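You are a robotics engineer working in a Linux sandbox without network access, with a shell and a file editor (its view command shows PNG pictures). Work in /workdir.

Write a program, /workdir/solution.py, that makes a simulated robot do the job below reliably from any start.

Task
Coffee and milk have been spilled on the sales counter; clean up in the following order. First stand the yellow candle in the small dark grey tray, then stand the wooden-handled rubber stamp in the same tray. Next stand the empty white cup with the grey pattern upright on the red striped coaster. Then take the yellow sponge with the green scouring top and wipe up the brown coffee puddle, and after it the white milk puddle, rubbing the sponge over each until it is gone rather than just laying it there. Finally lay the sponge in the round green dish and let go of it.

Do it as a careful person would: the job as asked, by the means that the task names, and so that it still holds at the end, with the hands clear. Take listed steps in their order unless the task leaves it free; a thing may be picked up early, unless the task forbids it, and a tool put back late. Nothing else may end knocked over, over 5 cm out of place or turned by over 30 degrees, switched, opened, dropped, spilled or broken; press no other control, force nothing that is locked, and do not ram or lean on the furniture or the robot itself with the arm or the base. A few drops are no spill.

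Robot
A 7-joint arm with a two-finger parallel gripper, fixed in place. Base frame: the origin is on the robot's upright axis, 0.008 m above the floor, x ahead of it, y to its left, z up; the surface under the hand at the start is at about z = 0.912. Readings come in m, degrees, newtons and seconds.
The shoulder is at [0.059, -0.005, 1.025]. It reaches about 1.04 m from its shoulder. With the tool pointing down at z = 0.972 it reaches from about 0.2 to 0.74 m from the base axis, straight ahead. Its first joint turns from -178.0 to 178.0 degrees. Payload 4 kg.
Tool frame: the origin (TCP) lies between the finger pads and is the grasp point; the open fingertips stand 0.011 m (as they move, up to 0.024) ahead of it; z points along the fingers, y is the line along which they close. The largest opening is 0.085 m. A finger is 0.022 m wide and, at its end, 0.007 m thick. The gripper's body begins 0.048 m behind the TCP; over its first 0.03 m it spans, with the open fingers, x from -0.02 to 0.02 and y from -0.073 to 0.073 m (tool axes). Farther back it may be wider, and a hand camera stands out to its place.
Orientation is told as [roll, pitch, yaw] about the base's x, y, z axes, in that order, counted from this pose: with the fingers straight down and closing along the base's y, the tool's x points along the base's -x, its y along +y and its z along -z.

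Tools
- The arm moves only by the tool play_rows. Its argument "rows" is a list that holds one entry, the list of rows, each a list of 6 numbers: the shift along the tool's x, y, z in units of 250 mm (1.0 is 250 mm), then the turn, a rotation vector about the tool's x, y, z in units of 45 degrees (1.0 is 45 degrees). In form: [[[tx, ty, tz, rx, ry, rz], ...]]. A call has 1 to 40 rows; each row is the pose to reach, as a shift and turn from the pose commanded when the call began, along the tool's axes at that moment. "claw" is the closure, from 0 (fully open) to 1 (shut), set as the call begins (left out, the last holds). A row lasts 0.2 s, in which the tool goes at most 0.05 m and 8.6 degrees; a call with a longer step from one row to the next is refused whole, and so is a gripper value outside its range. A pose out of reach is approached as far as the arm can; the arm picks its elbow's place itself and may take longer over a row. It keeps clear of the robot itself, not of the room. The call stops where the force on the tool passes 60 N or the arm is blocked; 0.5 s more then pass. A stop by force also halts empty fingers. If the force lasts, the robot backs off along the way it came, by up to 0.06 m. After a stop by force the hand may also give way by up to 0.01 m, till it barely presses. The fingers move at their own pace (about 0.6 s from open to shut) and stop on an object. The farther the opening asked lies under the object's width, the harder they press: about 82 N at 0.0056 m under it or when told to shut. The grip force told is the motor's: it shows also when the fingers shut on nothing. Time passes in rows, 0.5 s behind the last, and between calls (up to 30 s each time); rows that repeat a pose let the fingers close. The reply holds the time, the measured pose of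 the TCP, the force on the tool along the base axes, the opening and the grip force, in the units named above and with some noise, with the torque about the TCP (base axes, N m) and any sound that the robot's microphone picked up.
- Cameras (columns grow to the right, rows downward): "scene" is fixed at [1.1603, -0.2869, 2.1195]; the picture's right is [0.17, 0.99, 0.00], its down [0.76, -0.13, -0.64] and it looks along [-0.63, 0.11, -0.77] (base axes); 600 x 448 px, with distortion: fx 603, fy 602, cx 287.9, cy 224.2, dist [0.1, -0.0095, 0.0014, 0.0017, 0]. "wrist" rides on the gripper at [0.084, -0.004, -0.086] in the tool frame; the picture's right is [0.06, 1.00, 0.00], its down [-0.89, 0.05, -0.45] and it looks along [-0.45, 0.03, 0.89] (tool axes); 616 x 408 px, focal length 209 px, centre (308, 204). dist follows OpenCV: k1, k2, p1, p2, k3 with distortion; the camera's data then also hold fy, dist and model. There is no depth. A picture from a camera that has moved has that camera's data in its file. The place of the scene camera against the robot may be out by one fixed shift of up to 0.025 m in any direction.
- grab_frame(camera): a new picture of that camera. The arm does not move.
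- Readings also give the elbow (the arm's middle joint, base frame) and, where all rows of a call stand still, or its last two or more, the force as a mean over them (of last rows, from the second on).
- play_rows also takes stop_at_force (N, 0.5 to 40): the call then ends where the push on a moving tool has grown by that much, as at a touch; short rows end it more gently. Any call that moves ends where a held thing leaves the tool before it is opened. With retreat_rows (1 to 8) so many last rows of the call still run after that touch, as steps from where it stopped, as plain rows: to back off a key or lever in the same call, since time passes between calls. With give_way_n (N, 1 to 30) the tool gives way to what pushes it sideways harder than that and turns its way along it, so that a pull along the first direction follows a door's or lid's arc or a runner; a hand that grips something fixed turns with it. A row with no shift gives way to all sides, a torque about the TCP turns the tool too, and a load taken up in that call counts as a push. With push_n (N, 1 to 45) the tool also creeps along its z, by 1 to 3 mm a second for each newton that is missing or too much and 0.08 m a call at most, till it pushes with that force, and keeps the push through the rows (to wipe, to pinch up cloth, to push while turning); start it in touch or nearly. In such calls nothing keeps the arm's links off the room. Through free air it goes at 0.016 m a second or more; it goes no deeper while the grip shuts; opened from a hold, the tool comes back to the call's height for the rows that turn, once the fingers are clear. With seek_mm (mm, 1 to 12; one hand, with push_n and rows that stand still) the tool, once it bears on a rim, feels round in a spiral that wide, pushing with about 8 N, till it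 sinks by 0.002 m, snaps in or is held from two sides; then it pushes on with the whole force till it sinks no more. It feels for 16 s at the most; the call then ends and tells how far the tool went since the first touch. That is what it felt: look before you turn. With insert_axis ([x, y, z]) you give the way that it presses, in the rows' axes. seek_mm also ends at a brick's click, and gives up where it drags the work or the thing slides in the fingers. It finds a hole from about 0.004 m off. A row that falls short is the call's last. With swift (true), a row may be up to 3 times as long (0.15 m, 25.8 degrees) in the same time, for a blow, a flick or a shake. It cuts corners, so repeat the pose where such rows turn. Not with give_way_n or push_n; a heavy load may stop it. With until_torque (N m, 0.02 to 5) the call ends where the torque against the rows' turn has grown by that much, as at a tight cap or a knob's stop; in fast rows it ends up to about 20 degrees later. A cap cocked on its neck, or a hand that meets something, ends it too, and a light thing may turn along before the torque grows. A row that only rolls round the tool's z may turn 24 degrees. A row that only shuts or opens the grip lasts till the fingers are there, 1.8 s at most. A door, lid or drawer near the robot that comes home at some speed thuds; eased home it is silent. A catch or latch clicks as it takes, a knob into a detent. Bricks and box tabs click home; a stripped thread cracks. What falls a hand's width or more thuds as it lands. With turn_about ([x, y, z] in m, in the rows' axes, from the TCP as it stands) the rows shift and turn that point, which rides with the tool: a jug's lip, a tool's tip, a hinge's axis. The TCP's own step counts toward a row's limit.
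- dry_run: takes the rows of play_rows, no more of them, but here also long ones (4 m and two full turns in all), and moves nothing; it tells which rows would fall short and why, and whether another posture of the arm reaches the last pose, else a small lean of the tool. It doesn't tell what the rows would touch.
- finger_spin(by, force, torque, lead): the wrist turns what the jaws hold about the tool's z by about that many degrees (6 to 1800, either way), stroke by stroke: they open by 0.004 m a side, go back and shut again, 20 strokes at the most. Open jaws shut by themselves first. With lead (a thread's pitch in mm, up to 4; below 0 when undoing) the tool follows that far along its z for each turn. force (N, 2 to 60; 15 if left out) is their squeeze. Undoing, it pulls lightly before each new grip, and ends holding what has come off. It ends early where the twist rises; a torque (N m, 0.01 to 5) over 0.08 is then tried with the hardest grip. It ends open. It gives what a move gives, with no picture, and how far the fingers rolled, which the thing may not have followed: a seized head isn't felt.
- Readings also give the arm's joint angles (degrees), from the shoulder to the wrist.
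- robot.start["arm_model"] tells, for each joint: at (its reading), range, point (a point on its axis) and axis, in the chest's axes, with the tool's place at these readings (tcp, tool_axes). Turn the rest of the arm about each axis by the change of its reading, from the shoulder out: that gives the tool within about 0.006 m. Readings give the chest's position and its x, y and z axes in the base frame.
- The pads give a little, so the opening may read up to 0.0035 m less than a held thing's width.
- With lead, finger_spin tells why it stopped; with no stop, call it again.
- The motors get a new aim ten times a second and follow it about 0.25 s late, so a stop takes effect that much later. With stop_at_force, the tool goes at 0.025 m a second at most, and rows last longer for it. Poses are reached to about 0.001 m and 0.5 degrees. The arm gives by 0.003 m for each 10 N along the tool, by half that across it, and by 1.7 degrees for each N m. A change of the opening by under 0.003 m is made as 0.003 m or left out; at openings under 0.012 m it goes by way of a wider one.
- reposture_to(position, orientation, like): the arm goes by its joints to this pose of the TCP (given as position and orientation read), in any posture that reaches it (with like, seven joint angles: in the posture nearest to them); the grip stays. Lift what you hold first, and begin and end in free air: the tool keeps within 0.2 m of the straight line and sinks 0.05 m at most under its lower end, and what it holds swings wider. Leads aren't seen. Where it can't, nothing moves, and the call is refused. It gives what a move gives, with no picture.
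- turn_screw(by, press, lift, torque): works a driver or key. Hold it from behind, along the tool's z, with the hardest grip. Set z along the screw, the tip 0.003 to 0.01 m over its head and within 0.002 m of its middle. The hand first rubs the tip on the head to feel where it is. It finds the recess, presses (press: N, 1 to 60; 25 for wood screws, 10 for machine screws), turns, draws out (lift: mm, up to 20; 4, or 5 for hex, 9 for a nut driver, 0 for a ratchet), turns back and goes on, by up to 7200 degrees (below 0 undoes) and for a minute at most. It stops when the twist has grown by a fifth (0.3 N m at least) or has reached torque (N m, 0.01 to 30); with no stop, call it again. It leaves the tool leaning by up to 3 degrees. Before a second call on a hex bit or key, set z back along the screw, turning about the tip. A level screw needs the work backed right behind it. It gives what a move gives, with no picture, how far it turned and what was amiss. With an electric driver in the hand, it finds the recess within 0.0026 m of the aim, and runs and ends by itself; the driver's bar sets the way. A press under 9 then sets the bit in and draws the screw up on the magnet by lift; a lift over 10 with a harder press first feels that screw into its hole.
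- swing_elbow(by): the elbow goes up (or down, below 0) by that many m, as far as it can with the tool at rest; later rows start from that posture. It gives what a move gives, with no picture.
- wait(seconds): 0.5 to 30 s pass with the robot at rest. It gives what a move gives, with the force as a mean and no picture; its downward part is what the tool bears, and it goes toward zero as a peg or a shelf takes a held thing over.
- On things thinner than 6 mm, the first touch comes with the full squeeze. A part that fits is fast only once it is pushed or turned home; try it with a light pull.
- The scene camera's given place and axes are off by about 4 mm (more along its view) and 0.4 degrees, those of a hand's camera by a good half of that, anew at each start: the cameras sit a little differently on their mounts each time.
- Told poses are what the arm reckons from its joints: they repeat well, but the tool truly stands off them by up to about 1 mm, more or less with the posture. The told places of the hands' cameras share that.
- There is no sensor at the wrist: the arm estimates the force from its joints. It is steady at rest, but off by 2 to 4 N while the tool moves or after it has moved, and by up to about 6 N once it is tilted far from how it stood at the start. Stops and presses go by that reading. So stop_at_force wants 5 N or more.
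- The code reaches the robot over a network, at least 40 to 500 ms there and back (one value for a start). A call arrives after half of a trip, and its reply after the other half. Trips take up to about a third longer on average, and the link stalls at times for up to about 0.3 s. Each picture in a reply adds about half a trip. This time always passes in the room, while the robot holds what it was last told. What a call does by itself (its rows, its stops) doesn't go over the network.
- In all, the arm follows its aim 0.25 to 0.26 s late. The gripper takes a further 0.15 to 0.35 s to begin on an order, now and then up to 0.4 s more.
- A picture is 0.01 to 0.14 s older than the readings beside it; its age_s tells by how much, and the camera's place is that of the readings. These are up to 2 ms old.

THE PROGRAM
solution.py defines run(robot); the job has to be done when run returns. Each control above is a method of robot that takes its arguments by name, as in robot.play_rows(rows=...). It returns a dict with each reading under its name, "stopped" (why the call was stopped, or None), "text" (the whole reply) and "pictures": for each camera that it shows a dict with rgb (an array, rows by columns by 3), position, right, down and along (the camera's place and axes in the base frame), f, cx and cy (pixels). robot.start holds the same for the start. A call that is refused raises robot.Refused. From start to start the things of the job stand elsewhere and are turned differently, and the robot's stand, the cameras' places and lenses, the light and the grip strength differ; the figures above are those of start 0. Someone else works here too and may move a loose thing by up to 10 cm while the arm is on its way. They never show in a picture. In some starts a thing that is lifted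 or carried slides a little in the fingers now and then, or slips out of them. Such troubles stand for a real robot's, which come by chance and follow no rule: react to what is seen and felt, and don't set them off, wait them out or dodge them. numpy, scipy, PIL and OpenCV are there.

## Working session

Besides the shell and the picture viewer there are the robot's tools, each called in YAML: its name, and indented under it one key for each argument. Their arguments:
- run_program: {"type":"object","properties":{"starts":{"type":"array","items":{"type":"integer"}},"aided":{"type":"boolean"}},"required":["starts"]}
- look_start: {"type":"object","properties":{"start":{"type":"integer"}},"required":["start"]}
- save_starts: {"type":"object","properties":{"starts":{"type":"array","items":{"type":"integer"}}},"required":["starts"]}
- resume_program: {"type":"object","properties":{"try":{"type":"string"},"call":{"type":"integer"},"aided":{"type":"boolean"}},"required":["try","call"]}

Start 0 reads:
time_s: 0.0
position: [0.4154, -0.1968, 1.1272]
orientation: [0.0, 0.0, 0.0]
contact_force: [0.0, 0.0, 0.0]
ft_torque: [0.0, 0.0, 0.0]
grip_width: 0.0852
grip_force: 0.0
joint angles: [-8.7, 12.9, 27.2, 77.9, -5.9, 90.6, -144.8]
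elbow: [0.155, -0.0209, 1.434]
chest position: [0.0, 0.0, 1.0248]
chest axes: [[1.0, 0.0, 0.0], [0.0, 1.0, 0.0], [0.0, 0.0, 1.0]]
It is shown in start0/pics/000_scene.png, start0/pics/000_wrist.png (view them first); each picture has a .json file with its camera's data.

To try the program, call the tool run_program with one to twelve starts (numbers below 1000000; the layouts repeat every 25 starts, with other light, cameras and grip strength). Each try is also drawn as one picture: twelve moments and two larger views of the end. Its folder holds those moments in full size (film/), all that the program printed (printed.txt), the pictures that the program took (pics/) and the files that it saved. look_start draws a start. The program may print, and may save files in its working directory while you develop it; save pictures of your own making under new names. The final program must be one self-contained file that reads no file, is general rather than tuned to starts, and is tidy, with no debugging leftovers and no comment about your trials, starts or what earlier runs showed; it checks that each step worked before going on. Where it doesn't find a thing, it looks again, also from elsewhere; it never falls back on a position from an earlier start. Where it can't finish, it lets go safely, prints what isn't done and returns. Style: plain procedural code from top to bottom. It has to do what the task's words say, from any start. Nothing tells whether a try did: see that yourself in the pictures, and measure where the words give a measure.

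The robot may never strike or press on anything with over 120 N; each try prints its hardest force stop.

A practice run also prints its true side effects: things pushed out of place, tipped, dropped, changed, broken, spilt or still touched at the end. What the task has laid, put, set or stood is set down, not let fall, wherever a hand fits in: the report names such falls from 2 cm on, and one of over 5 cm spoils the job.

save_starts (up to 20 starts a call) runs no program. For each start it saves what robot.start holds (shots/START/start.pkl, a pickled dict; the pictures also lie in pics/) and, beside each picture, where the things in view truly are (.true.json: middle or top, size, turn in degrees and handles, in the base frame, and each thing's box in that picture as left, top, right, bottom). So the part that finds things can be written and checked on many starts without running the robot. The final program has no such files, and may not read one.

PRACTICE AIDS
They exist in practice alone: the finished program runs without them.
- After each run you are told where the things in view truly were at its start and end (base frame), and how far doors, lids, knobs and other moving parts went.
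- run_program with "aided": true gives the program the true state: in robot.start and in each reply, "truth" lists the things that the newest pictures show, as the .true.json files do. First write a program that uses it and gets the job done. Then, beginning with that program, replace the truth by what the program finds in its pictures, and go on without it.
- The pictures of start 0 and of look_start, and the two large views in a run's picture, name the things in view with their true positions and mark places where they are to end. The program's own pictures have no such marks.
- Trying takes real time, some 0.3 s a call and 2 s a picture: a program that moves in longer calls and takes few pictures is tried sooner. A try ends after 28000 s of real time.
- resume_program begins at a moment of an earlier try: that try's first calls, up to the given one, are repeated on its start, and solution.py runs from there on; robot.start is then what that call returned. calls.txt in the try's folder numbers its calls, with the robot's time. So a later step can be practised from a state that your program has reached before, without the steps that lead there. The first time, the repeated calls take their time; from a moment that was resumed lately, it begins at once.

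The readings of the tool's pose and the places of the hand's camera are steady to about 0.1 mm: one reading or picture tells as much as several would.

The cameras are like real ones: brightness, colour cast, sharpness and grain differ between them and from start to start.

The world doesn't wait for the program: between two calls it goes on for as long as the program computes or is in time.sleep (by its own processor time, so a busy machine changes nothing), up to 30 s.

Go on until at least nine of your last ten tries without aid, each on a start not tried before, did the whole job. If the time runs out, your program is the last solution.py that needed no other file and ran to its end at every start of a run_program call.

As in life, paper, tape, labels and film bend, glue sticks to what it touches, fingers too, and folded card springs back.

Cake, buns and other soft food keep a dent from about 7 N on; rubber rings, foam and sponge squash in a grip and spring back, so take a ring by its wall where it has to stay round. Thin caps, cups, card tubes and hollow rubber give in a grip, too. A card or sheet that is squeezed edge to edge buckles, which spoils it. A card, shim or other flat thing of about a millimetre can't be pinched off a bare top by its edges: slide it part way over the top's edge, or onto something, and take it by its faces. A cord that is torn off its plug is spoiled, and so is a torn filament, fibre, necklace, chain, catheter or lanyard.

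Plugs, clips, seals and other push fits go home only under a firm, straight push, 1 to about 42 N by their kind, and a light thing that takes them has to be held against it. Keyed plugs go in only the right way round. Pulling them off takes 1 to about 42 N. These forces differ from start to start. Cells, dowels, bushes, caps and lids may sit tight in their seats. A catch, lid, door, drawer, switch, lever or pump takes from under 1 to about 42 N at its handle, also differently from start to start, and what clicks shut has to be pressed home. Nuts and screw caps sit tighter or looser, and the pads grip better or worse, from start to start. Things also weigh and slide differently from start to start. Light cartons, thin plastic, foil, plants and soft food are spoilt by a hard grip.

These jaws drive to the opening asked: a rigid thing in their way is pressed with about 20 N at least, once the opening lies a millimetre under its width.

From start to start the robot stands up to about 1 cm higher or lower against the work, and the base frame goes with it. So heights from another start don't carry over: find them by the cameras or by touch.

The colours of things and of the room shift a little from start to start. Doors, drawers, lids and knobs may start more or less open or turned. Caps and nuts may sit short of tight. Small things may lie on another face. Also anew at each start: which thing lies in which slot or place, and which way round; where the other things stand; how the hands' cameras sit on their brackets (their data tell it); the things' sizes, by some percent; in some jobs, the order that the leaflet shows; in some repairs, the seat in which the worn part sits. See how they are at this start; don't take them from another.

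```bash
cd /workdir; ls -laR . | head -50; cat start0/pics/*.json; nproc; python3 -c "import cv2, scipy, sys; print(cv2.__version__, scipy.__version__, sys.version)"; pip list 2>/dev/null
```

```text
.:
total 16
drwxr-xr-x  4 agent agent 4096 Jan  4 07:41 .
drwxr-xr-x 22 root  root  4096 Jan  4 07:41 ..
drwxr-xr-x  2 agent agent 4096 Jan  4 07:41 pics
drwxr-xr-x  3 agent agent 4096 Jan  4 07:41 start0

./pics:
total 8
drwxr-xr-x 2 agent agent 4096 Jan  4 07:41 .
drwxr-xr-x 4 agent agent 4096 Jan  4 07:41 ..

./start0:
total 12
drwxr-xr-x 3 agent agent 4096 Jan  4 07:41 .
drwxr-xr-x 4 agent agent 4096 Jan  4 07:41 ..
drwxr-xr-x 2 agent agent 4096 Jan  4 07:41 pics

./start0/pics:
total 820
drwxr-xr-x 2 agent agent   4096 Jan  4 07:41 .
drwxr-xr-x 3 agent agent   4096 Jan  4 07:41 ..
-rw-r--r-- 1 agent agent    271 Jan  1  1970 000_scene.json
-rw-r--r-- 1 agent agent 450819 Jan  1  1970 000_scene.png
-rw-r--r-- 1 agent agent    200 Jan  1  1970 000_wrist.json
-rw-r--r-- 1 agent agent 367003 Jan  1  1970 000_wrist.png
{"position": [1.1603, -0.2869, 2.1195], "right": [0.169, 0.9856, 0.0], "down": [0.7609, -0.1305, -0.6357], "along": [-0.6265, 0.1074, -0.772], "f": 603.0, "cx": 287.9, "cy": 224.2, "fy": 602.0, "dist": [0.1, -0.0095, 0.0014, 0.0017, 0], "model": "radial", "age_s": 0.034}{"position": [0.3317, -0.2008, 1.2132], "right": [-0.0604, 0.9982, -0.0008], "down": [0.8897, 0.0543, 0.4534], "along": [0.4526, 0.0267, -0.8914], "f": 209.1, "cx": 308.0, "cy": 204.0, "age_s": 0.031}2
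4.12.0 1.16.1 3.13.15 (main, Aug  5 2026, 12:25:43) [GCC 15.3.0]
```

View /workdir/start0/pics/000_scene.png

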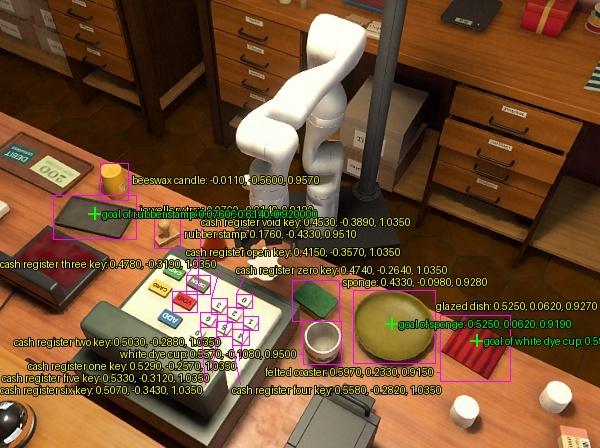

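View /workdir/start0/pics/000_wrist.png

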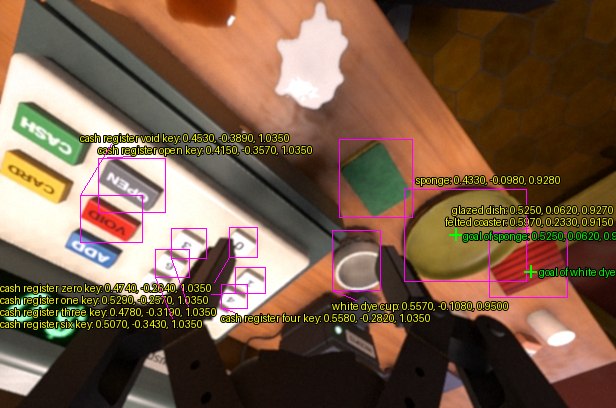

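save_starts:
  starts: [0,1,2,3,4,5,6,7,8,9,10,11,12,13,14]

```text
shots/0: start.pkl, pics/000_scene.true.json, pics/000_wrist.true.json
shots/1: start.pkl, pics/000_scene.true.json, pics/000_wrist.true.json
shots/2: start.pkl, pics/000_scene.true.json, pics/000_wrist.true.json
shots/3: start.pkl, pics/000_scene.true.json, pics/000_wrist.true.json
shots/4: start.pkl, pics/000_scene.true.json, pics/000_wrist.true.json
shots/5: start.pkl, pics/000_scene.true.json, pics/000_wrist.true.json
shots/6: start.pkl, pics/000_scene.true.json, pics/000_wrist.true.json
shots/7: start.pkl, pics/000_scene.true.json, pics/000_wrist.true.json
shots/8: start.pkl, pics/000_scene.true.json, pics/000_wrist.true.json
shots/9: start.pkl, pics/000_scene.true.json, pics/000_wrist.true.json
shots/10: start.pkl, pics/000_scene.true.json, pics/000_wrist.true.json
shots/11: start.pkl, pics/000_scene.true.json, pics/000_wrist.true.json
shots/12: start.pkl, pics/000_scene.true.json, pics/000_wrist.true.json
shots/13: start.pkl, pics/000_scene.true.json, pics/000_wrist.true.json
shots/14: start.pkl, pics/000_scene.true.json, pics/000_wrist.true.json
```

```bash
cd /workdir; ls -R shots/0; cat shots/0/pics/*.true.json; python3 -c "
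import pickle
d=pickle.load(open('shots/0/start.pkl','rb'))
for k,v in d.items():
    if k=='pictures':
        for c,p in v.items(): print(c,{a:(b if a!='rgb' else b.shape) for a,b in p.items()})
    else: print(k,v)
"
```

```text
shots/0:
pics
start.pkl

shots/0/pics:
000_scene.json
000_scene.png
000_scene.true.json
000_wrist.json
000_wrist.png
000_wrist.true.json
{"time_s": 0.0, "things": [{"name": "beeswax candle", "centre": [-0.011, -0.56, 0.957], "size": [0.056, 0.056, 0.09], "yaw": 170.0, "tilt": 0, "foot_top_z": [0.912, 1.002], "box": [100, 163, 128, 200]}, {"name": "jewellery tray", "centre": [0.076, -0.614, 0.919], "size": [0.185, 0.102, 0.015], "yaw": -115.0, "tilt": 0, "foot_top_z": [0.912, 0.927], "box": [53, 195, 136, 239]}, {"name": "rubber stamp", "centre": [0.176, -0.433, 0.951], "size": [0.062, 0.032, 0.078], "yaw": -62.0, "tilt": 0, "foot_top_z": [0.912, 0.99], "handles": [[0.176, -0.433, 0.973]], "box": [154, 218, 180, 248]}, {"name": "white dye cup", "centre": [0.557, -0.108, 0.95], "size": [0.078, 0.078, 0.075], "yaw": 135.0, "tilt": 0, "foot_top_z": [0.912, 0.987], "box": [303, 321, 341, 364]}, {"name": "felted coaster", "centre": [0.597, 0.233, 0.915], "size": [0.11, 0.11, 0.006], "yaw": 134.0, "tilt": 0, "foot_top_z": [0.912, 0.918], "box": [440, 315, 510, 381]}, {"name": "sponge", "centre": [0.433, -0.098, 0.928], "corners": [[0.419, -0.15, 0.929], [0.487, -0.092, 0.941], [0.448, -0.046, 0.915], [0.38, -0.105, 0.915]], "top_z": 0.944, "box": [292, 280, 339, 321]}, {"name": "glazed dish", "centre": [0.525, 0.062, 0.927], "size": [0.182, 0.182, 0.03], "yaw": 123.0, "tilt": 0, "foot_top_z": [0.912, 0.942], "box": [353, 290, 435, 363]}, {"name": "cash register zero key", "centre": [0.474, -0.264, 1.035], "handles": [[0.474, -0.264, 1.041]], "moves":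 "slides", "axis": [0.0, 0.0, -1.0], "now": -0.0, "shut_open": [0.0, 0.006], "box": [236, 294, 252, 308]}, {"name": "cash register two key", "centre": [0.503, -0.288, 1.035], "handles": [[0.503, -0.288, 1.041]], "moves": "slides", "axis": [0.0, 0.0, -1.0], "now": -0.0, "shut_open": [0.0, 0.006], "box": [227, 307, 243, 322]}, {"name": "cash register one key", "centre": [0.529, -0.257, 1.035], "handles": [[0.529, -0.257, 1.041]], "moves": "slides", "axis": [0.0, 0.0, -1.0], "now": -0.0, "shut_open": [0.0, 0.006], "box": [243, 316, 258, 330]}, {"name": "cash register three key", "centre": [0.478, -0.319, 1.035], "handles": [[0.478, -0.319, 1.041]], "moves": "slides", "axis": [0.0, 0.0, -1.0], "now": -0.0, "shut_open": [0.0, 0.006], "box": [211, 298, 227, 314]}, {"name": "cash register open key", "centre": [0.415, -0.357, 1.035], "handles": [[0.415, -0.357, 1.041]], "moves": "slides", "axis": [0.0, 0.0, -1.0], "now": -0.0, "shut_open": [0.0, 0.006], "box": [186, 275, 210, 294]}, {"name": "cash register five key", "centre": [0.533, -0.312, 1.035], "handles": [[0.533, -0.312, 1.041]], "moves": "slides", "axis": [0.0, 0.0, -1.0], "now": -0.0, "shut_open": [0.0, 0.006], "box": [216, 321, 232, 336]}, {"name": "cash register four key", "centre": [0.558, -0.282, 1.035], "handles": [[0.558, -0.282, 1.041]], "moves": "slides", "axis": [0.0, 0.0, -1.0], "now": -0.0, "shut_open": [0.0, 0.006], "box": [232, 329, 249, 345]}, {"name": "cash register six key", "centre": [0.507, -0.343, 1.035], "handles": [[0.507, -0.343, 1.041]], "moves": "slides", "axis": [0.0, 0.0, -1.0], "now": -0.0, "shut_open": [0.0, 0.006], "box": [200, 312, 217, 327]}, {"name": "cash register void key", "centre": [0.453, -0.389, 1.035], "handles": [[0.453, -0.389, 1.041]], "moves": "slides", "axis": [0.0, 0.0, -1.0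], "now": -0.0, "shut_open": [0.0, 0.006], "box": [172, 291, 197, 312]}]}{"time_s": 0.0, "things": [{"name": "beeswax candle", "centre": [-0.011, -0.56, 0.957], "size": [0.056, 0.056, 0.09], "yaw": 170.0, "tilt": 0, "foot_top_z": [0.912, 1.002]}, {"name": "jewellery tray", "centre": [0.076, -0.614, 0.919], "size": [0.185, 0.102, 0.015], "yaw": -115.0, "tilt": 0, "foot_top_z": [0.912, 0.927]}, {"name": "rubber stamp", "centre": [0.176, -0.433, 0.951], "size": [0.062, 0.032, 0.078], "yaw": -62.0, "tilt": 0, "foot_top_z": [0.912, 0.99], "handles": [[0.176, -0.433, 0.973]]}, {"name": "white dye cup", "centre": [0.557, -0.108, 0.95], "size": [0.078, 0.078, 0.075], "yaw": 135.0, "tilt": 0, "foot_top_z": [0.912, 0.987], "box": [332, 230, 380, 290]}, {"name": "felted coaster", "centre": [0.597, 0.233, 0.915], "size": [0.11, 0.11, 0.006], "yaw": 134.0, "tilt": 0, "foot_top_z": [0.912, 0.918], "box": [489, 233, 567, 297]}, {"name": "sponge", "centre": [0.433, -0.098, 0.928], "corners": [[0.419, -0.15, 0.929], [0.487, -0.092, 0.941], [0.448, -0.046, 0.915], [0.38, -0.105, 0.915]], "top_z": 0.944, "box": [339, 139, 412, 217]}, {"name": "glazed dish", "centre": [0.525, 0.062, 0.927], "size": [0.182, 0.182, 0.03], "yaw": 123.0, "tilt": 0, "foot_top_z": [0.912, 0.942], "box": [404, 189, 526, 281]}, {"name": "cash register zero key", "centre": [0.474, -0.264, 1.035], "handles": [[0.474, -0.264, 1.041]], "moves": "slides", "axis": [0.0, 0.0, -1.0], "now": -0.0, "shut_open": [0.0, 0.006], "box": [229, 227, 257, 257]}, {"name": "cash register two key", "centre": [0.503, -0.288, 1.035], "handles": [[0.503, -0.288, 1.041]], "moves": "slides", "axis": [0.0, 0.0, -1.0], "now": -0.0, "shut_open": [0.0, 0.006]}, {"name": "cash register one key", "centre": [0.529, -0.257, 1.035], "handles": [[0.529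, -0.257, 1.041]], "moves": "slides", "axis": [0.0, 0.0, -1.0], "now": -0.0, "shut_open": [0.0, 0.006], "box": [235, 267, 265, 293]}, {"name": "cash register three key", "centre": [0.478, -0.319, 1.035], "handles": [[0.478, -0.319, 1.041]], "moves": "slides", "axis": [0.0, 0.0, -1.0], "now": -0.0, "shut_open": [0.0, 0.006], "box": [171, 228, 206, 258]}, {"name": "cash register open key", "centre": [0.415, -0.357, 1.035], "handles": [[0.415, -0.357, 1.041]], "moves": "slides", "axis": [0.0, 0.0, -1.0], "now": -0.0, "shut_open": [0.0, 0.006], "box": [98, 158, 165, 212]}, {"name": "cash register five key", "centre": [0.533, -0.312, 1.035], "handles": [[0.533, -0.312, 1.041]], "moves": "slides", "axis": [0.0, 0.0, -1.0], "now": -0.0, "shut_open": [0.0, 0.006]}, {"name": "cash register four key", "centre": [0.558, -0.282, 1.035], "handles": [[0.558, -0.282, 1.041]], "moves": "slides", "axis": [0.0, 0.0, -1.0], "now": -0.0, "shut_open": [0.0, 0.006], "box": [221, 284, 247, 308]}, {"name": "cash register six key", "centre": [0.507, -0.343, 1.035], "handles": [[0.507, -0.343, 1.041]], "moves": "slides", "axis": [0.0, 0.0, -1.0], "now": -0.0, "shut_open": [0.0, 0.006], "box": [155, 249, 189, 277]}, {"name": "cash register void key", "centre": [0.453, -0.389, 1.035], "handles": [[0.453, -0.389, 1.041]], "moves": "slides", "axis": [0.0, 0.0, -1.0], "now": -0.0, "shut_open": [0.0, 0.006], "box": [80, 195, 142, 242]}]}stopped None
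text time_s: 0.0
position: [0.4154, -0.1968, 1.1272]
orientation: [0.0, 0.0, 0.0]
contact_force: [0.0, 0.0, 0.0]
ft_torque: [0.0, 0.0, 0.0]
grip_width: 0.0852
grip_force: 0.0
joint angles: [-8.7, 12.9, 27.2, 77.9, -5.9, 90.6, -144.8]
elbow: [0.155, -0.0209, 1.434]
chest position: [0.0, 0.0, 1.0248]
chest axes: [[1.0, 0.0, 0.0], [0.0, 1.0, 0.0], [0.0, 0.0, 1.0]]
time_s 0.0
position [0.4154, -0.1968, 1.1272]
orientation [0.0, 0.0, 0.0]
contact_force [0.0, 0.0, 0.0]
ft_torque [0.0, 0.0, 0.0]
grip_width 0.0852
grip_force 0.0
joint angles [-8.7, 12.9, 27.2, 77.9, -5.9, 90.6, -144.8]
elbow [0.155, -0.0209, 1.434]
chest position [0.0, 0.0, 1.0248]
chest axes [[1.0, 0.0, 0.0], [0.0, 1.0, 0.0], [0.0, 0.0, 1.0]]
scene {'position': array([ 1.1603, -0.2869,  2.1195]), 'right': array([0.169 , 0.9856, 0.    ]), 'down': array([ 0.7609, -0.1305, -0.6357]), 'along': array([-0.6265,  0.1074, -0.772 ]), 'f': 603.0, 'cx': 287.9, 'cy': 224.2, 'fy': 602.0, 'dist': array([ 0.1   , -0.0095,  0.0014,  0.0017,  0.    ]), 'model': 'radial', 'age_s': 0.034, 'rgb': (448, 600, 3)}
wrist {'position': array([ 0.3317, -0.2008,  1.2132]), 'right': array([-6.040e-02,  9.982e-01, -8.000e-04]), 'down': array([0.8897, 0.0543, 0.4534]), 'along': array([ 0.4526,  0.0267, -0.8914]), 'f': 209.1, 'cx': 308.0, 'cy': 204.0, 'age_s': 0.031, 'rgb': (408, 616, 3)}
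arm_model {'at': [-8.71, 12.93, 27.19, 77.89, -5.86, 90.57, -144.76], 'range': [[-175.0, 175.0], [-126.0, 126.0], [-175.0, 175.0], [2.0, 145.0], [-175.0, 175.0], [-117.0, 117.0], [-175.0, 175.0]], 'point': [[0.06, 0.0, -0.1284], [0.0592, -0.0053, 0.0], [0.1048, -0.0187, 0.205], [0.155, -0.0207, 0.4094], [0.3288, -0.1358, 0.4108], [0.4155, -0.1968, 0.4119], [0.4155, -0.1967, 0.2444]], 'axis': [[0.0, 0.0, 1.0], [0.1514, 0.9885, 0.0], [-0.2212, 0.0339, -0.9746], [0.5749, 0.8118, -0.1023], [-0.8167, 0.577, -0.0098], [0.5771, 0.8167, -0.0002], [0.0002, 0.0001, 1.0]], 'slides': [False, False, False, False, False, False, False], 'tcp': [0.4155, -0.1967, 0.1024], 'tool_axes': [[-1.0, 0.0002, 0.0002], [0.0002, 1.0, -0.0001], [-0.0002, -0.0001, -1.0]]}
```

save_starts:
  starts: [15,16,17,18,19,20,21,22,23,24,25,26,27,28,29]

```text
shots/15: start.pkl, pics/000_scene.true.json, pics/000_wrist.true.json
shots/16: start.pkl, pics/000_scene.true.json, pics/000_wrist.true.json
shots/17: start.pkl, pics/000_scene.true.json, pics/000_wrist.true.json
shots/18: start.pkl, pics/000_scene.true.json, pics/000_wrist.true.json
shots/19: start.pkl, pics/000_scene.true.json, pics/000_wrist.true.json
shots/20: start.pkl, pics/000_scene.true.json, pics/000_wrist.true.json
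shots/21: start.pkl, pics/000_scene.true.json, pics/000_wrist.true.json
shots/22: start.pkl, pics/000_scene.true.json, pics/000_wrist.true.json
shots/23: start.pkl, pics/000_scene.true.json, pics/000_wrist.true.json
shots/24: start.pkl, pics/000_scene.true.json, pics/000_wrist.true.json
shots/25: start.pkl, pics/000_scene.true.json, pics/000_wrist.true.json
shots/26: start.pkl, pics/000_scene.true.json, pics/000_wrist.true.json
shots/27: start.pkl, pics/000_scene.true.json, pics/000_wrist.true.json
shots/28: start.pkl, pics/000_scene.true.json, pics/000_wrist.true.json
shots/29: start.pkl, pics/000_scene.true.json, pics/000_wrist.true.json
```

```bash
cd /workdir; mkdir -p dev; cat > dev/mont.py <<'E'
import sys, cv2, numpy as np
def mont(ims, cols, out, scale=1):
    ims=[cv2.imread(i) if isinstance(i,str) else i for i in ims]
    h=max(i.shape[0] for i in ims); w=max(i.shape[1] for i in ims)
    rows=(len(ims)+cols-1)//cols
    M=np.zeros((rows*h,cols*w,3),np.uint8)
    for k,i in enumerate(ims):
        M[k//cols*h:k//cols*h+i.shape[0],k%cols*w:k%cols*w+i.shape[1]]=i
    if scale!=1: M=cv2.resize(M,None,fx=scale,fy=scale,interpolation=cv2.INTER_AREA if scale<1 else cv2.INTER_CUBIC)
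    cv2.imwrite(out,M)
if __name__=='__main__':
    mont(sys.argv[4:],int(sys.argv[2]),sys.argv[1],float(sys.argv[3]))
E
python3 dev/mont.py dev/a.png 3 1 shots/{0..8}/pics/000_scene.png; python3 dev/mont.py dev/b.png 3 1 shots/{0..8}/pics/000_wrist.png
```

```text
(no output)
```

View /workdir/dev/a.png

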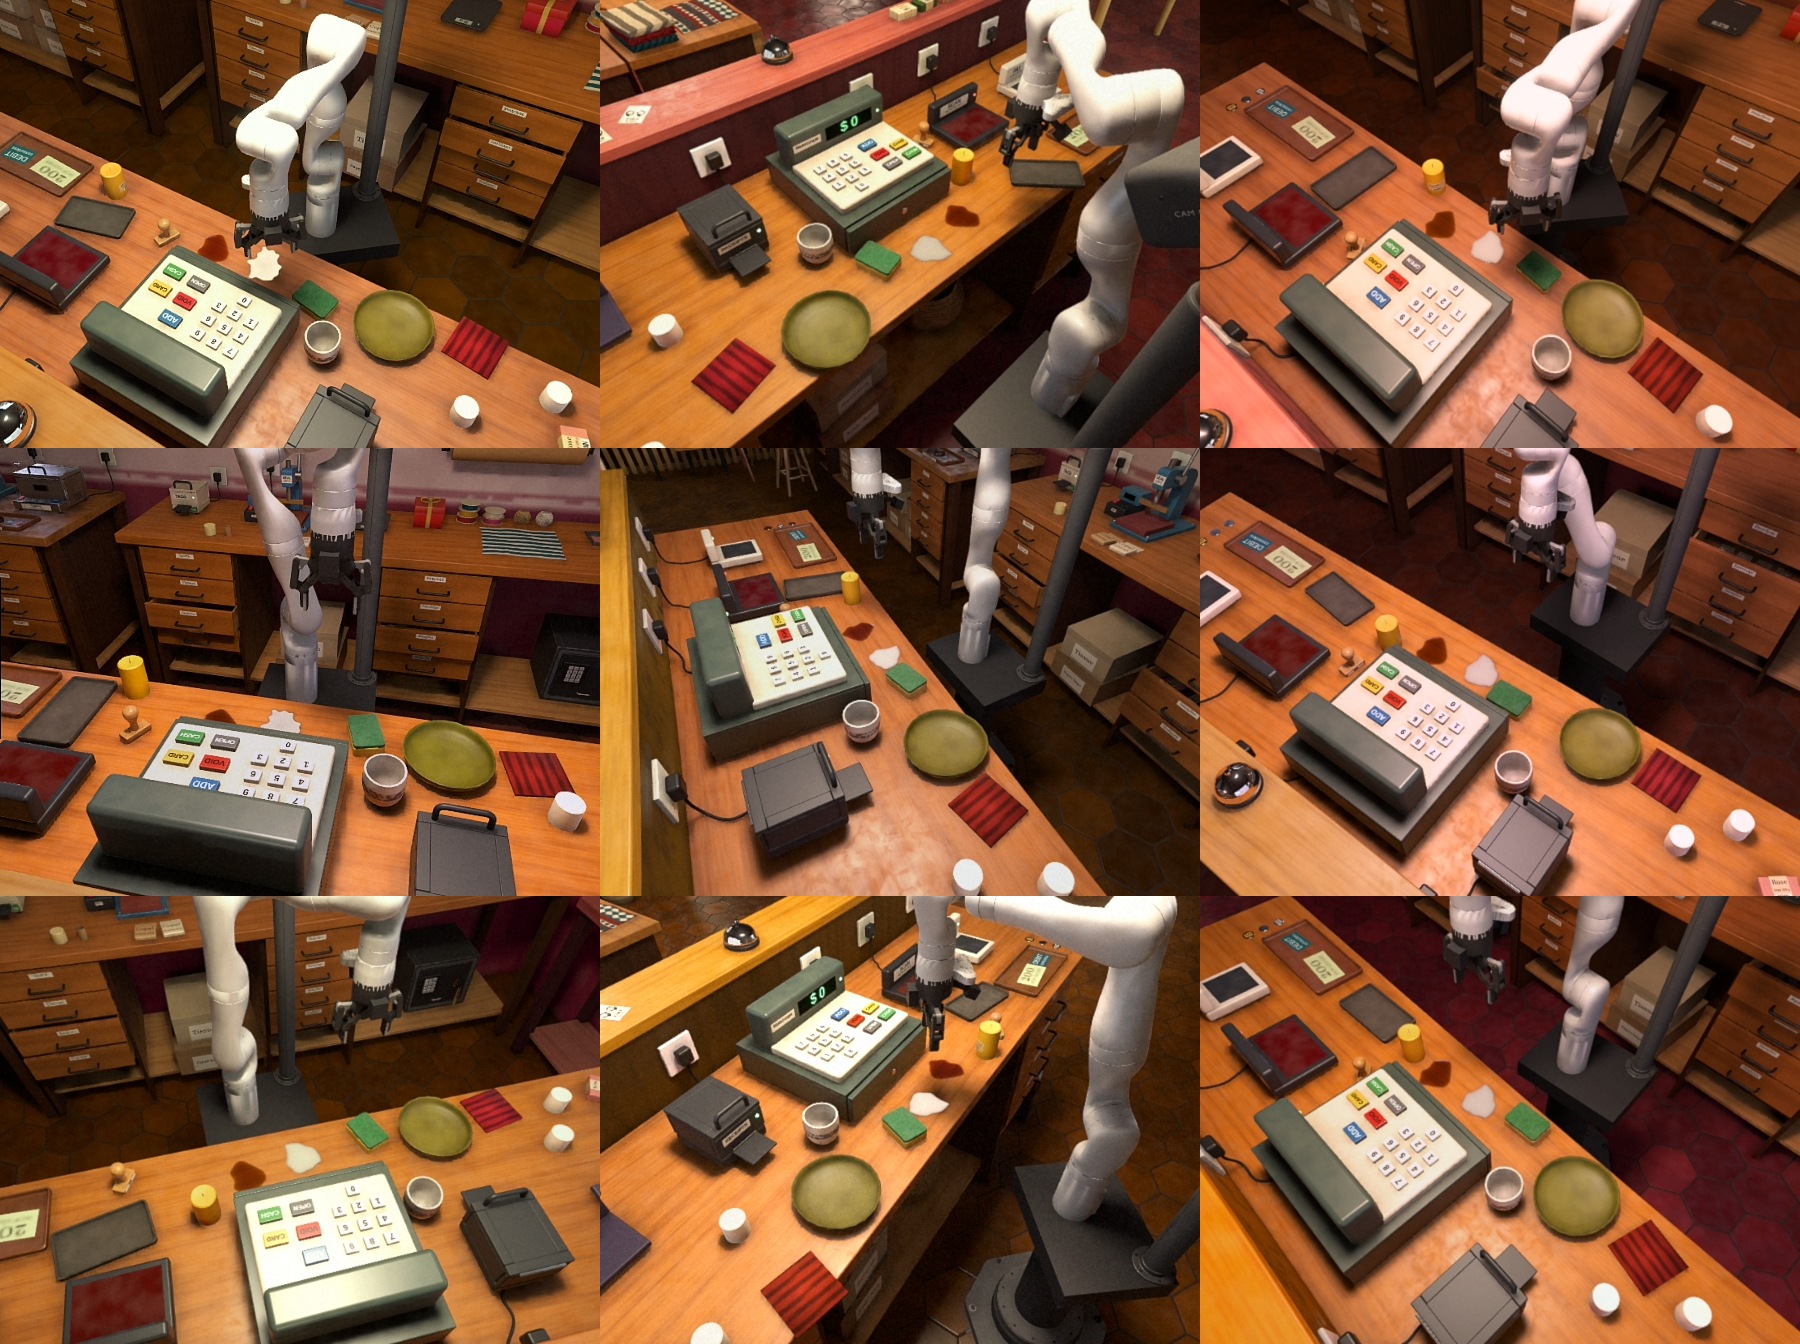

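View /workdir/dev/b.png

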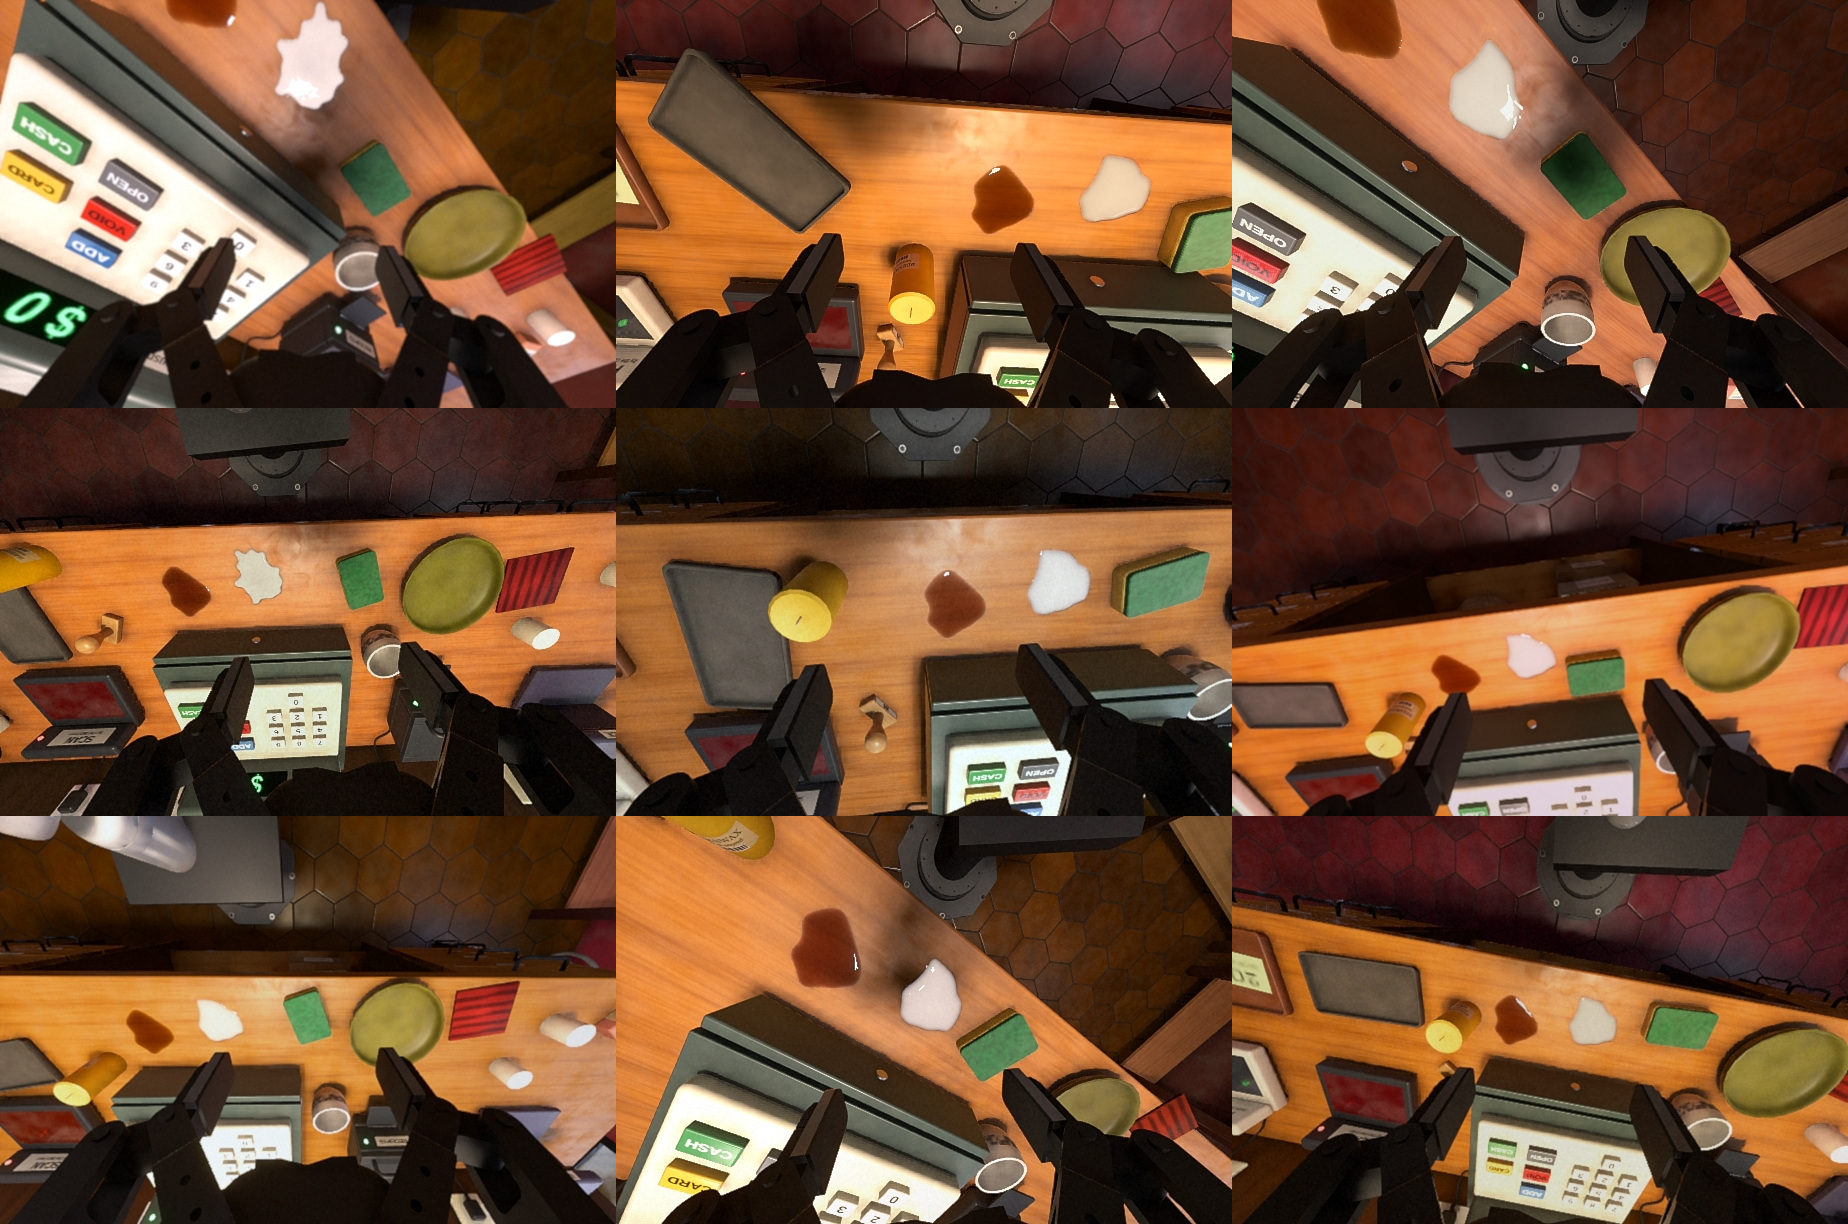

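```bash
cd /workdir; python3 dev/mont.py dev/a.png 4 0.8 shots/{9..24}/pics/000_scene.png; python3 dev/mont.py dev/b.png 4 0.8 shots/{9..24}/pics/000_wrist.png
cat > dev/tab.py <<'E'
import pickle, json, numpy as np
for s in range(30):
    d=pickle.load(open(f'shots/{s}/start.pkl','rb'))
    T={}
    for c in ('scene','wrist'):
        for t in json.load(open(f'shots/{s}/pics/000_{c}.true.json'))['things']: T[t['name']]=t
    w=d['pictures']['wrist']
    print(s,d['position'],d['orientation'][2],np.round(w['position']-d['position'],3),w['f'],w['rgb'].shape[:2],np.round(d['joint angles']).astype(int))
    print('    ',' | '.join(f"{n.split()[-1]} {T[n]['centre'][0]:.2f},{T[n]['centre'][1]:.2f} {[int(1000*x) for x in T[n].get('size',[])]}".replace(', ',' ') for n in T if 'key' not in n), T['glazed dish']['foot_top_z'][0])
E
python3 dev/tab.py
```

```text
0 [0.4154, -0.1968, 1.1272] 0.0 [-0.084 -0.004  0.086] 209.1 (408, 616) [  -9   13   27   78   -6   91 -145]
     candle -0.01,-0.56 [56 56 90] | tray 0.08,-0.61 [185 102 15] | stamp 0.18,-0.43 [62 32 78] | cup 0.56,-0.11 [78 78 75] | coaster 0.60,0.23 [110 110 6] | sponge 0.43,-0.10 [] | dish 0.53,0.06 [182 182 30] 0.912
1 [0.4045, -0.2219, 1.1172] 0.1 [-0.082 -0.005  0.082] 240.1 (408, 616) [ -14   13   26   79   -6   89 -141]
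     candle 0.57,-0.23 [56 56 90] | tray 0.42,-0.42 [195 107 16] | stamp 0.76,-0.27 [62 32 78] | cup 0.61,0.23 [78 78 75] | coaster 0.48,0.52 [110 110 6] | sponge 0.49,0.14 [] | dish 0.43,0.34 [182 182 30] | drawer 0.68,0.01 [] 0.925
2 [0.4209, -0.1856, 1.1199] 0.1 [-0.076  0.002  0.081] 215.1 (408, 616) [  -4   13   30   80   -6   89 -146]
     candle 0.14,-0.38 [56 56 90] | tray 0.08,-0.60 [215 118 17] | stamp 0.32,-0.58 [62 32 78] | cup 0.65,-0.16 [78 78 75] | coaster 0.70,0.09 [110 110 6] | sponge 0.44,-0.14 [] | dish 0.57,-0.02 [182 182 30] 0.926
3 [0.3602, 0.107, 1.2155] 0.0 [-0.081 -0.003  0.084] 210.5 (408, 616) [121 -13  83  75  13 106 146]
     candle 0.33,-0.35 [56 56 90] | tray 0.42,-0.46 [216 119 17] | stamp 0.46,-0.29 [62 32 78] | cup 0.55,0.23 [78 78 75] | coaster 0.45,0.53 [110 110 6] | sponge 0.41,0.19 [] | dish 0.44,0.36 [182 182 30] 0.924
4 [0.3531, -0.1301, 1.1516] 0.1 [-0.077 -0.001  0.084] 257.6 (408, 616) [ -17    1    8   86    0   93 -156]
     candle 0.39,-0.24 [56 56 90] | tray 0.46,-0.36 [216 119 17] | stamp 0.60,-0.20 [62 32 78] | cup 0.58,0.28 [78 78 75] | coaster 0.44,0.56 [110 110 6] | sponge 0.42,0.18 [] | dish 0.44,0.40 [182 182 30] 0.927
5 [0.3756, 0.022, 1.1903] 0.1 [-0.082 -0.     0.081] 235.6 (408, 616) [115 -28  68  81  28 108 141]
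     candle 0.60,-0.25 [56 56 90] | tray 0.58,-0.47 [185 102 15] | stamp 0.72,-0.27 [62 32 78] | cup 0.70,0.23 [78 78 75] | coaster 0.48,0.49 [110 110 6] | sponge 0.55,0.10 [] | dish 0.51,0.33 [182 182 30] 0.917
6 [0.2709, 0.2605, 1.1992] 0.0 [-0.079  0.002  0.085] 204.2 (408, 616) [ 51   4   1  75   0 102 129]
     candle 0.47,-0.15 [56 56 90] | tray 0.46,-0.37 [203 112 16] | stamp 0.33,-0.33 [62 32 78] | cup 0.58,0.31 [78 78 75] | coaster 0.37,0.61 [110 110 6] | sponge 0.36,0.27 [] | dish 0.39,0.43 [182 182 30] 0.927
7 [0.391, -0.2421, 1.1121] 0.0 [-0.075 -0.003  0.083] 210.0 (408, 616) [ -11   14   34   80   -8   88 -136]
     candle 0.20,-0.39 [56 56 90] | tray 0.16,-0.63 [196 108 16] | stamp 0.16,-0.46 [62 32 78] | cup 0.65,-0.14 [78 78 75] | coaster 0.69,0.22 [110 110 6] | sponge 0.46,-0.13 [] | dish 0.62,0.03 [182 182 30] 0.92
8 [0.3616, -0.1018, 1.1844] 0.0 [-0.083 -0.003  0.081] 211.2 (408, 616) [  -5    1   14   80    0   99 -161]
     candle 0.44,-0.26 [56 56 90] | tray 0.40,-0.44 [206 113 16] | stamp 0.57,-0.30 [62 32 78] | cup 0.59,0.17 [78 78 75] | coaster 0.50,0.47 [110 110 6] | sponge 0.42,0.10 [] | dish 0.49,0.29 [182 182 30] 0.914
9 [0.3611, 0.1061, 1.1644] 0.0 [-0.085 -0.006  0.086] 258.3 (408, 616) [121 -19  76  86  19  99 137]
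     candle 0.46,-0.20 [56 56 90] | tray 0.37,-0.40 [185 102 15] | stamp 0.65,-0.23 [62 32 78] | cup 0.54,0.25 [78 78 75] | coaster 0.43,0.55 [110 110 6] | sponge 0.35,0.18 [] | dish 0.42,0.38 [182 182 30] 0.919
10 [0.3767, -0.005, 1.1277] -0.1 [-0.08   0.003  0.081] 249.0 (408, 616) [109 -33  68  93  30  99 140]
     candle 0.32,-0.39 [56 56 90] | tray 0.45,-0.44 [192 106 15] | stamp 0.54,-0.23 [62 32 78] | cup 0.53,0.24 [78 78 75] | coaster 0.40,0.53 [110 110 6] | sponge 0.37,0.15 [] | dish 0.40,0.36 [182 182 30] 0.916
11 [0.1953, -0.3216, 1.1508] -0.1 [-0.082  0.003  0.084] 236.5 (408, 616) [ -67    5    0   82    0   93 -113]
     candle 0.29,-0.42 [56 56 90] | tray 0.41,-0.51 [202 111 16] | stamp 0.41,-0.33 [62 32 78] | cup 0.53,0.17 [78 78 75] | coaster 0.43,0.48 [110 110 6] | sponge 0.36,0.11 [] | dish 0.43,0.29 [182 182 30] 0.917
12 [0.334, 0.173, 1.2012] 0.1 [-0.073 -0.005  0.08 ] 217.8 (408, 616) [ 30   2  -2  76   0 102 148]
     candle 0.43,-0.27 [56 56 90] | tray 0.37,-0.40 [216 119 17] | stamp 0.66,-0.19 [62 32 78] | cup 0.55,0.30 [78 78 75] | coaster 0.38,0.60 [110 110 6] | sponge 0.36,0.25 [] | dish 0.42,0.41 [182 182 30] 0.918
13 [0.3406, 0.1584, 1.1565] 0.1 [-0.082 -0.002  0.082] 209.7 (408, 616) [ 17   2 -13  85   1  94 150]
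     candle 0.37,-0.26 [56 56 90] | tray 0.49,-0.49 [216 119 17] | stamp 0.38,-0.42 [62 32 78] | cup 0.58,0.17 [78 78 75] | coaster 0.51,0.48 [110 110 6] | sponge 0.43,0.11 [] | dish 0.48,0.31 [182 182 30] 0.91
14 [0.3318, -0.1774, 1.1774] 0.3 [-0.084  0.004  0.087] 230.3 (408, 616) [ -27    2    7   81    0   98 -146]
     candle 0.29,-0.44 [56 56 90] | tray 0.41,-0.38 [189 104 15] | stamp 0.52,-0.27 [62 32 78] | cup 0.58,0.19 [78 78 75] | coaster 0.38,0.48 [110 110 6] | sponge 0.38,0.11 [] | dish 0.39,0.30 [182 182 30] 0.924
15 [0.3376, -0.1653, 1.2135] 0.3 [-0.084  0.005  0.086] 258.4 (408, 616) [  -8    2   24   74   -1  104 -148]
     candle 0.41,-0.29 [56 56 90] | tray 0.40,-0.45 [205 113 16] | stamp 0.59,-0.20 [62 32 78] | cup 0.48,0.27 [78 78 75] | coaster 0.34,0.54 [110 110 6] | sponge 0.31,0.19 [] | dish 0.38,0.38 [182 182 30] 0.91
16 [0.2709, -0.26, 1.1204] 0.1 [-0.076 -0.004  0.081] 231.2 (408, 616) [ -49    3    2   90    0   87 -129]
     candle 0.26,-0.48 [56 56 90] | tray 0.13,-0.62 [203 112 16] | stamp 0.33,-0.54 [62 32 78] | cup 0.62,-0.17 [78 78 75] | coaster 0.73,0.12 [110 110 6] | sponge 0.47,-0.20 [] | dish 0.60,0.00 [182 182 30] 0.928
17 [0.361, 0.1056, 1.2295] 0.0 [-0.077  0.004  0.084] 240.1 (408, 616) [ 17   3  -2  70   0 107 161]
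     candle 0.62,-0.23 [56 56 90] | tray 0.72,-0.21 [186 102 15] | stamp 0.64,-0.06 [62 32 78] | cup 0.34,0.36 [78 78 75] | coaster 0.05,0.45 [110 110 6] | sponge 0.25,0.20 [] | dish 0.17,0.35 [182 182 30] 0.927
18 [0.1382, -0.3496, 1.1565] -0.1 [-0.08   0.002  0.081] 255.1 (408, 616) [ -64    6   16   80   -2   94 -100]
     candle 0.04,-0.45 [56 56 90] | tray 0.08,-0.58 [209 115 17] | stamp 0.11,-0.37 [62 32 78] | cup 0.59,-0.12 [78 78 75] | coaster 0.69,0.19 [110 110 6] | sponge 0.42,-0.09 [] | dish 0.58,0.03 [182 182 30] | drawer 0.48,-0.36 [] 0.925
19 [0.4078, 0.3039, 1.1216] 0.1 [-0.075 -0.005  0.083] 238.9 (408, 616) [ 40  21  -1  67   0  92 139]
     candle 0.39,-0.26 [56 56 90] | tray 0.48,-0.43 [192 106 15] | stamp 0.61,-0.24 [62 32 78] | cup 0.57,0.26 [78 78 75] | coaster 0.37,0.53 [110 110 6] | sponge 0.40,0.12 [] | dish 0.41,0.29 [182 182 30] | lid 0.69,0.38 [] | printer 0.66,0.38 [130 210 100] 0.93
20 [0.3791, 0.2605, 1.181] -0.1 [-0.076 -0.002  0.084] 217.1 (408, 616) [ 38  14  -2  65   0 101 141]
     candle 0.32,-0.41 [56 56 90] | tray 0.41,-0.47 [186 102 15] | stamp 0.57,-0.26 [62 32 78] | cup 0.53,0.22 [78 78 75] | coaster 0.40,0.51 [110 110 6] | sponge 0.34,0.13 [] | dish 0.42,0.35 [182 182 30] | roll 0.52,0.50 [48 48 50] | lid 0.72,0.33 [] 0.924
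21 [0.4504, 0.093, 1.1169] 0.0 [-0.077  0.005  0.084] 209.2 (408, 616) [-30  23 -67  78  22  92 146]
     candle 0.35,-0.20 [56 56 90] | tray 0.47,-0.32 [192 106 15] | stamp 0.34,-0.29 [62 32 78] | cup 0.55,0.27 [78 78 75] | coaster 0.47,0.49 [110 110 6] | sponge 0.41,0.17 [] | dish 0.41,0.31 [182 182 30] 0.926
22 [0.3479, -0.1428, 1.1926] 0.0 [-0.083  0.     0.082] 246.9 (408, 616) [  -7    1   21   78    0  100 -153]
     candle 0.19,-0.41 [56 56 90] | tray 0.04,-0.58 [206 113 16] | stamp 0.27,-0.52 [62 32 78] | cup 0.61,-0.12 [78 78 75] | coaster 0.69,0.19 [110 110 6] | sponge 0.43,-0.07 [] | dish 0.61,0.04 [182 182 30] 0.914
23 [0.3672, 0.0817, 1.1805] 0.0 [-0.081  0.006  0.086] 241.1 (408, 616) [119 -21  74  82  21 103 139]
     candle 0.42,-0.28 [56 56 90] | tray 0.60,-0.24 [198 109 16] | stamp 0.37,-0.11 [62 32 78] | cup 0.62,0.25 [78 78 75] | coaster 0.47,0.54 [110 110 6] | sponge 0.42,0.17 [] | dish 0.43,0.35 [182 182 30] 0.923
24 [0.3, -0.2272, 1.2258] 0.0 [-0.081 -0.005  0.08 ] 231.1 (408, 616) [ -36    4    9   70   -1  107 -136]
     candle 0.29,-0.20 [56 56 90] | tray 0.30,-0.38 [213 117 17] | stamp 0.50,-0.29 [62 32 78] | cup 0.53,0.22 [78 78 75] | coaster 0.41,0.52 [110 110 6] | sponge 0.38,0.15 [] | dish 0.42,0.35 [182 182 30] 0.92
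25 [0.1926, -0.3231, 1.1027] 0.0 [-0.082  0.003  0.08 ] 204.8 (408, 616) [ -68    5    0   91    0   84 -112]
     candle -0.01,-0.56 [56 56 90] | tray 0.07,-0.61 [185 102 15] | stamp 0.18,-0.43 [62 32 78] | cup 0.56,-0.11 [78 78 75] | coaster 0.60,0.23 [110 110 6] | sponge 0.43,-0.10 [] | dish 0.53,0.06 [182 182 30] | drawer 0.47,-0.35 [] 0.912
26 [0.3695, -0.2737, 1.1586] 0.1 [-0.083  0.     0.082] 249.1 (408, 616) [ -30   14   16   70   -4   96 -135]
     candle 0.57,-0.23 [56 56 90] | tray 0.42,-0.42 [195 107 16] | stamp 0.76,-0.27 [62 32 78] | cup 0.61,0.23 [78 78 75] | coaster 0.48,0.52 [110 110 6] | sponge 0.49,0.14 [] | dish 0.43,0.34 [182 182 30] | scanner 0.71,-0.42 [200 170 100] 0.925
27 [0.0883, -0.3657, 1.1581] 0.1 [-0.076 -0.003  0.083] 230.8 (408, 616) [-67   7  23  79  -3  95 -91]
     candle 0.14,-0.38 [56 56 90] | tray 0.08,-0.60 [215 118 17] | stamp 0.32,-0.58 [62 32 78] | cup 0.65,-0.16 [78 78 75] | coaster 0.70,0.08 [110 110 6] | sponge 0.44,-0.14 [] | dish 0.57,-0.02 [182 182 30] 0.926
28 [0.4527, -0.0793, 1.1176] -0.1 [-0.08   0.003  0.086] 238.8 (408, 616) [  12   12   31   81   -6   89 -162]
     candle 0.33,-0.35 [56 56 90] | tray 0.42,-0.46 [216 119 17] | stamp 0.46,-0.29 [62 32 78] | cup 0.55,0.23 [78 78 75] | coaster 0.45,0.53 [110 110 6] | sponge 0.41,0.19 [] | dish 0.44,0.36 [182 182 30] 0.924
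29 [0.3487, -0.1395, 1.1844] 0.1 [-0.074  0.001  0.082] 207.3 (408, 616) [  -6    1   20   80    0   99 -153]
     candle 0.39,-0.24 [56 56 90] | tray 0.46,-0.36 [216 119 17] | stamp 0.60,-0.20 [62 32 78] | cup 0.58,0.28 [78 78 75] | coaster 0.44,0.56 [110 110 6] | sponge 0.42,0.18 [] | dish 0.44,0.40 [182 182 30] 0.927
```

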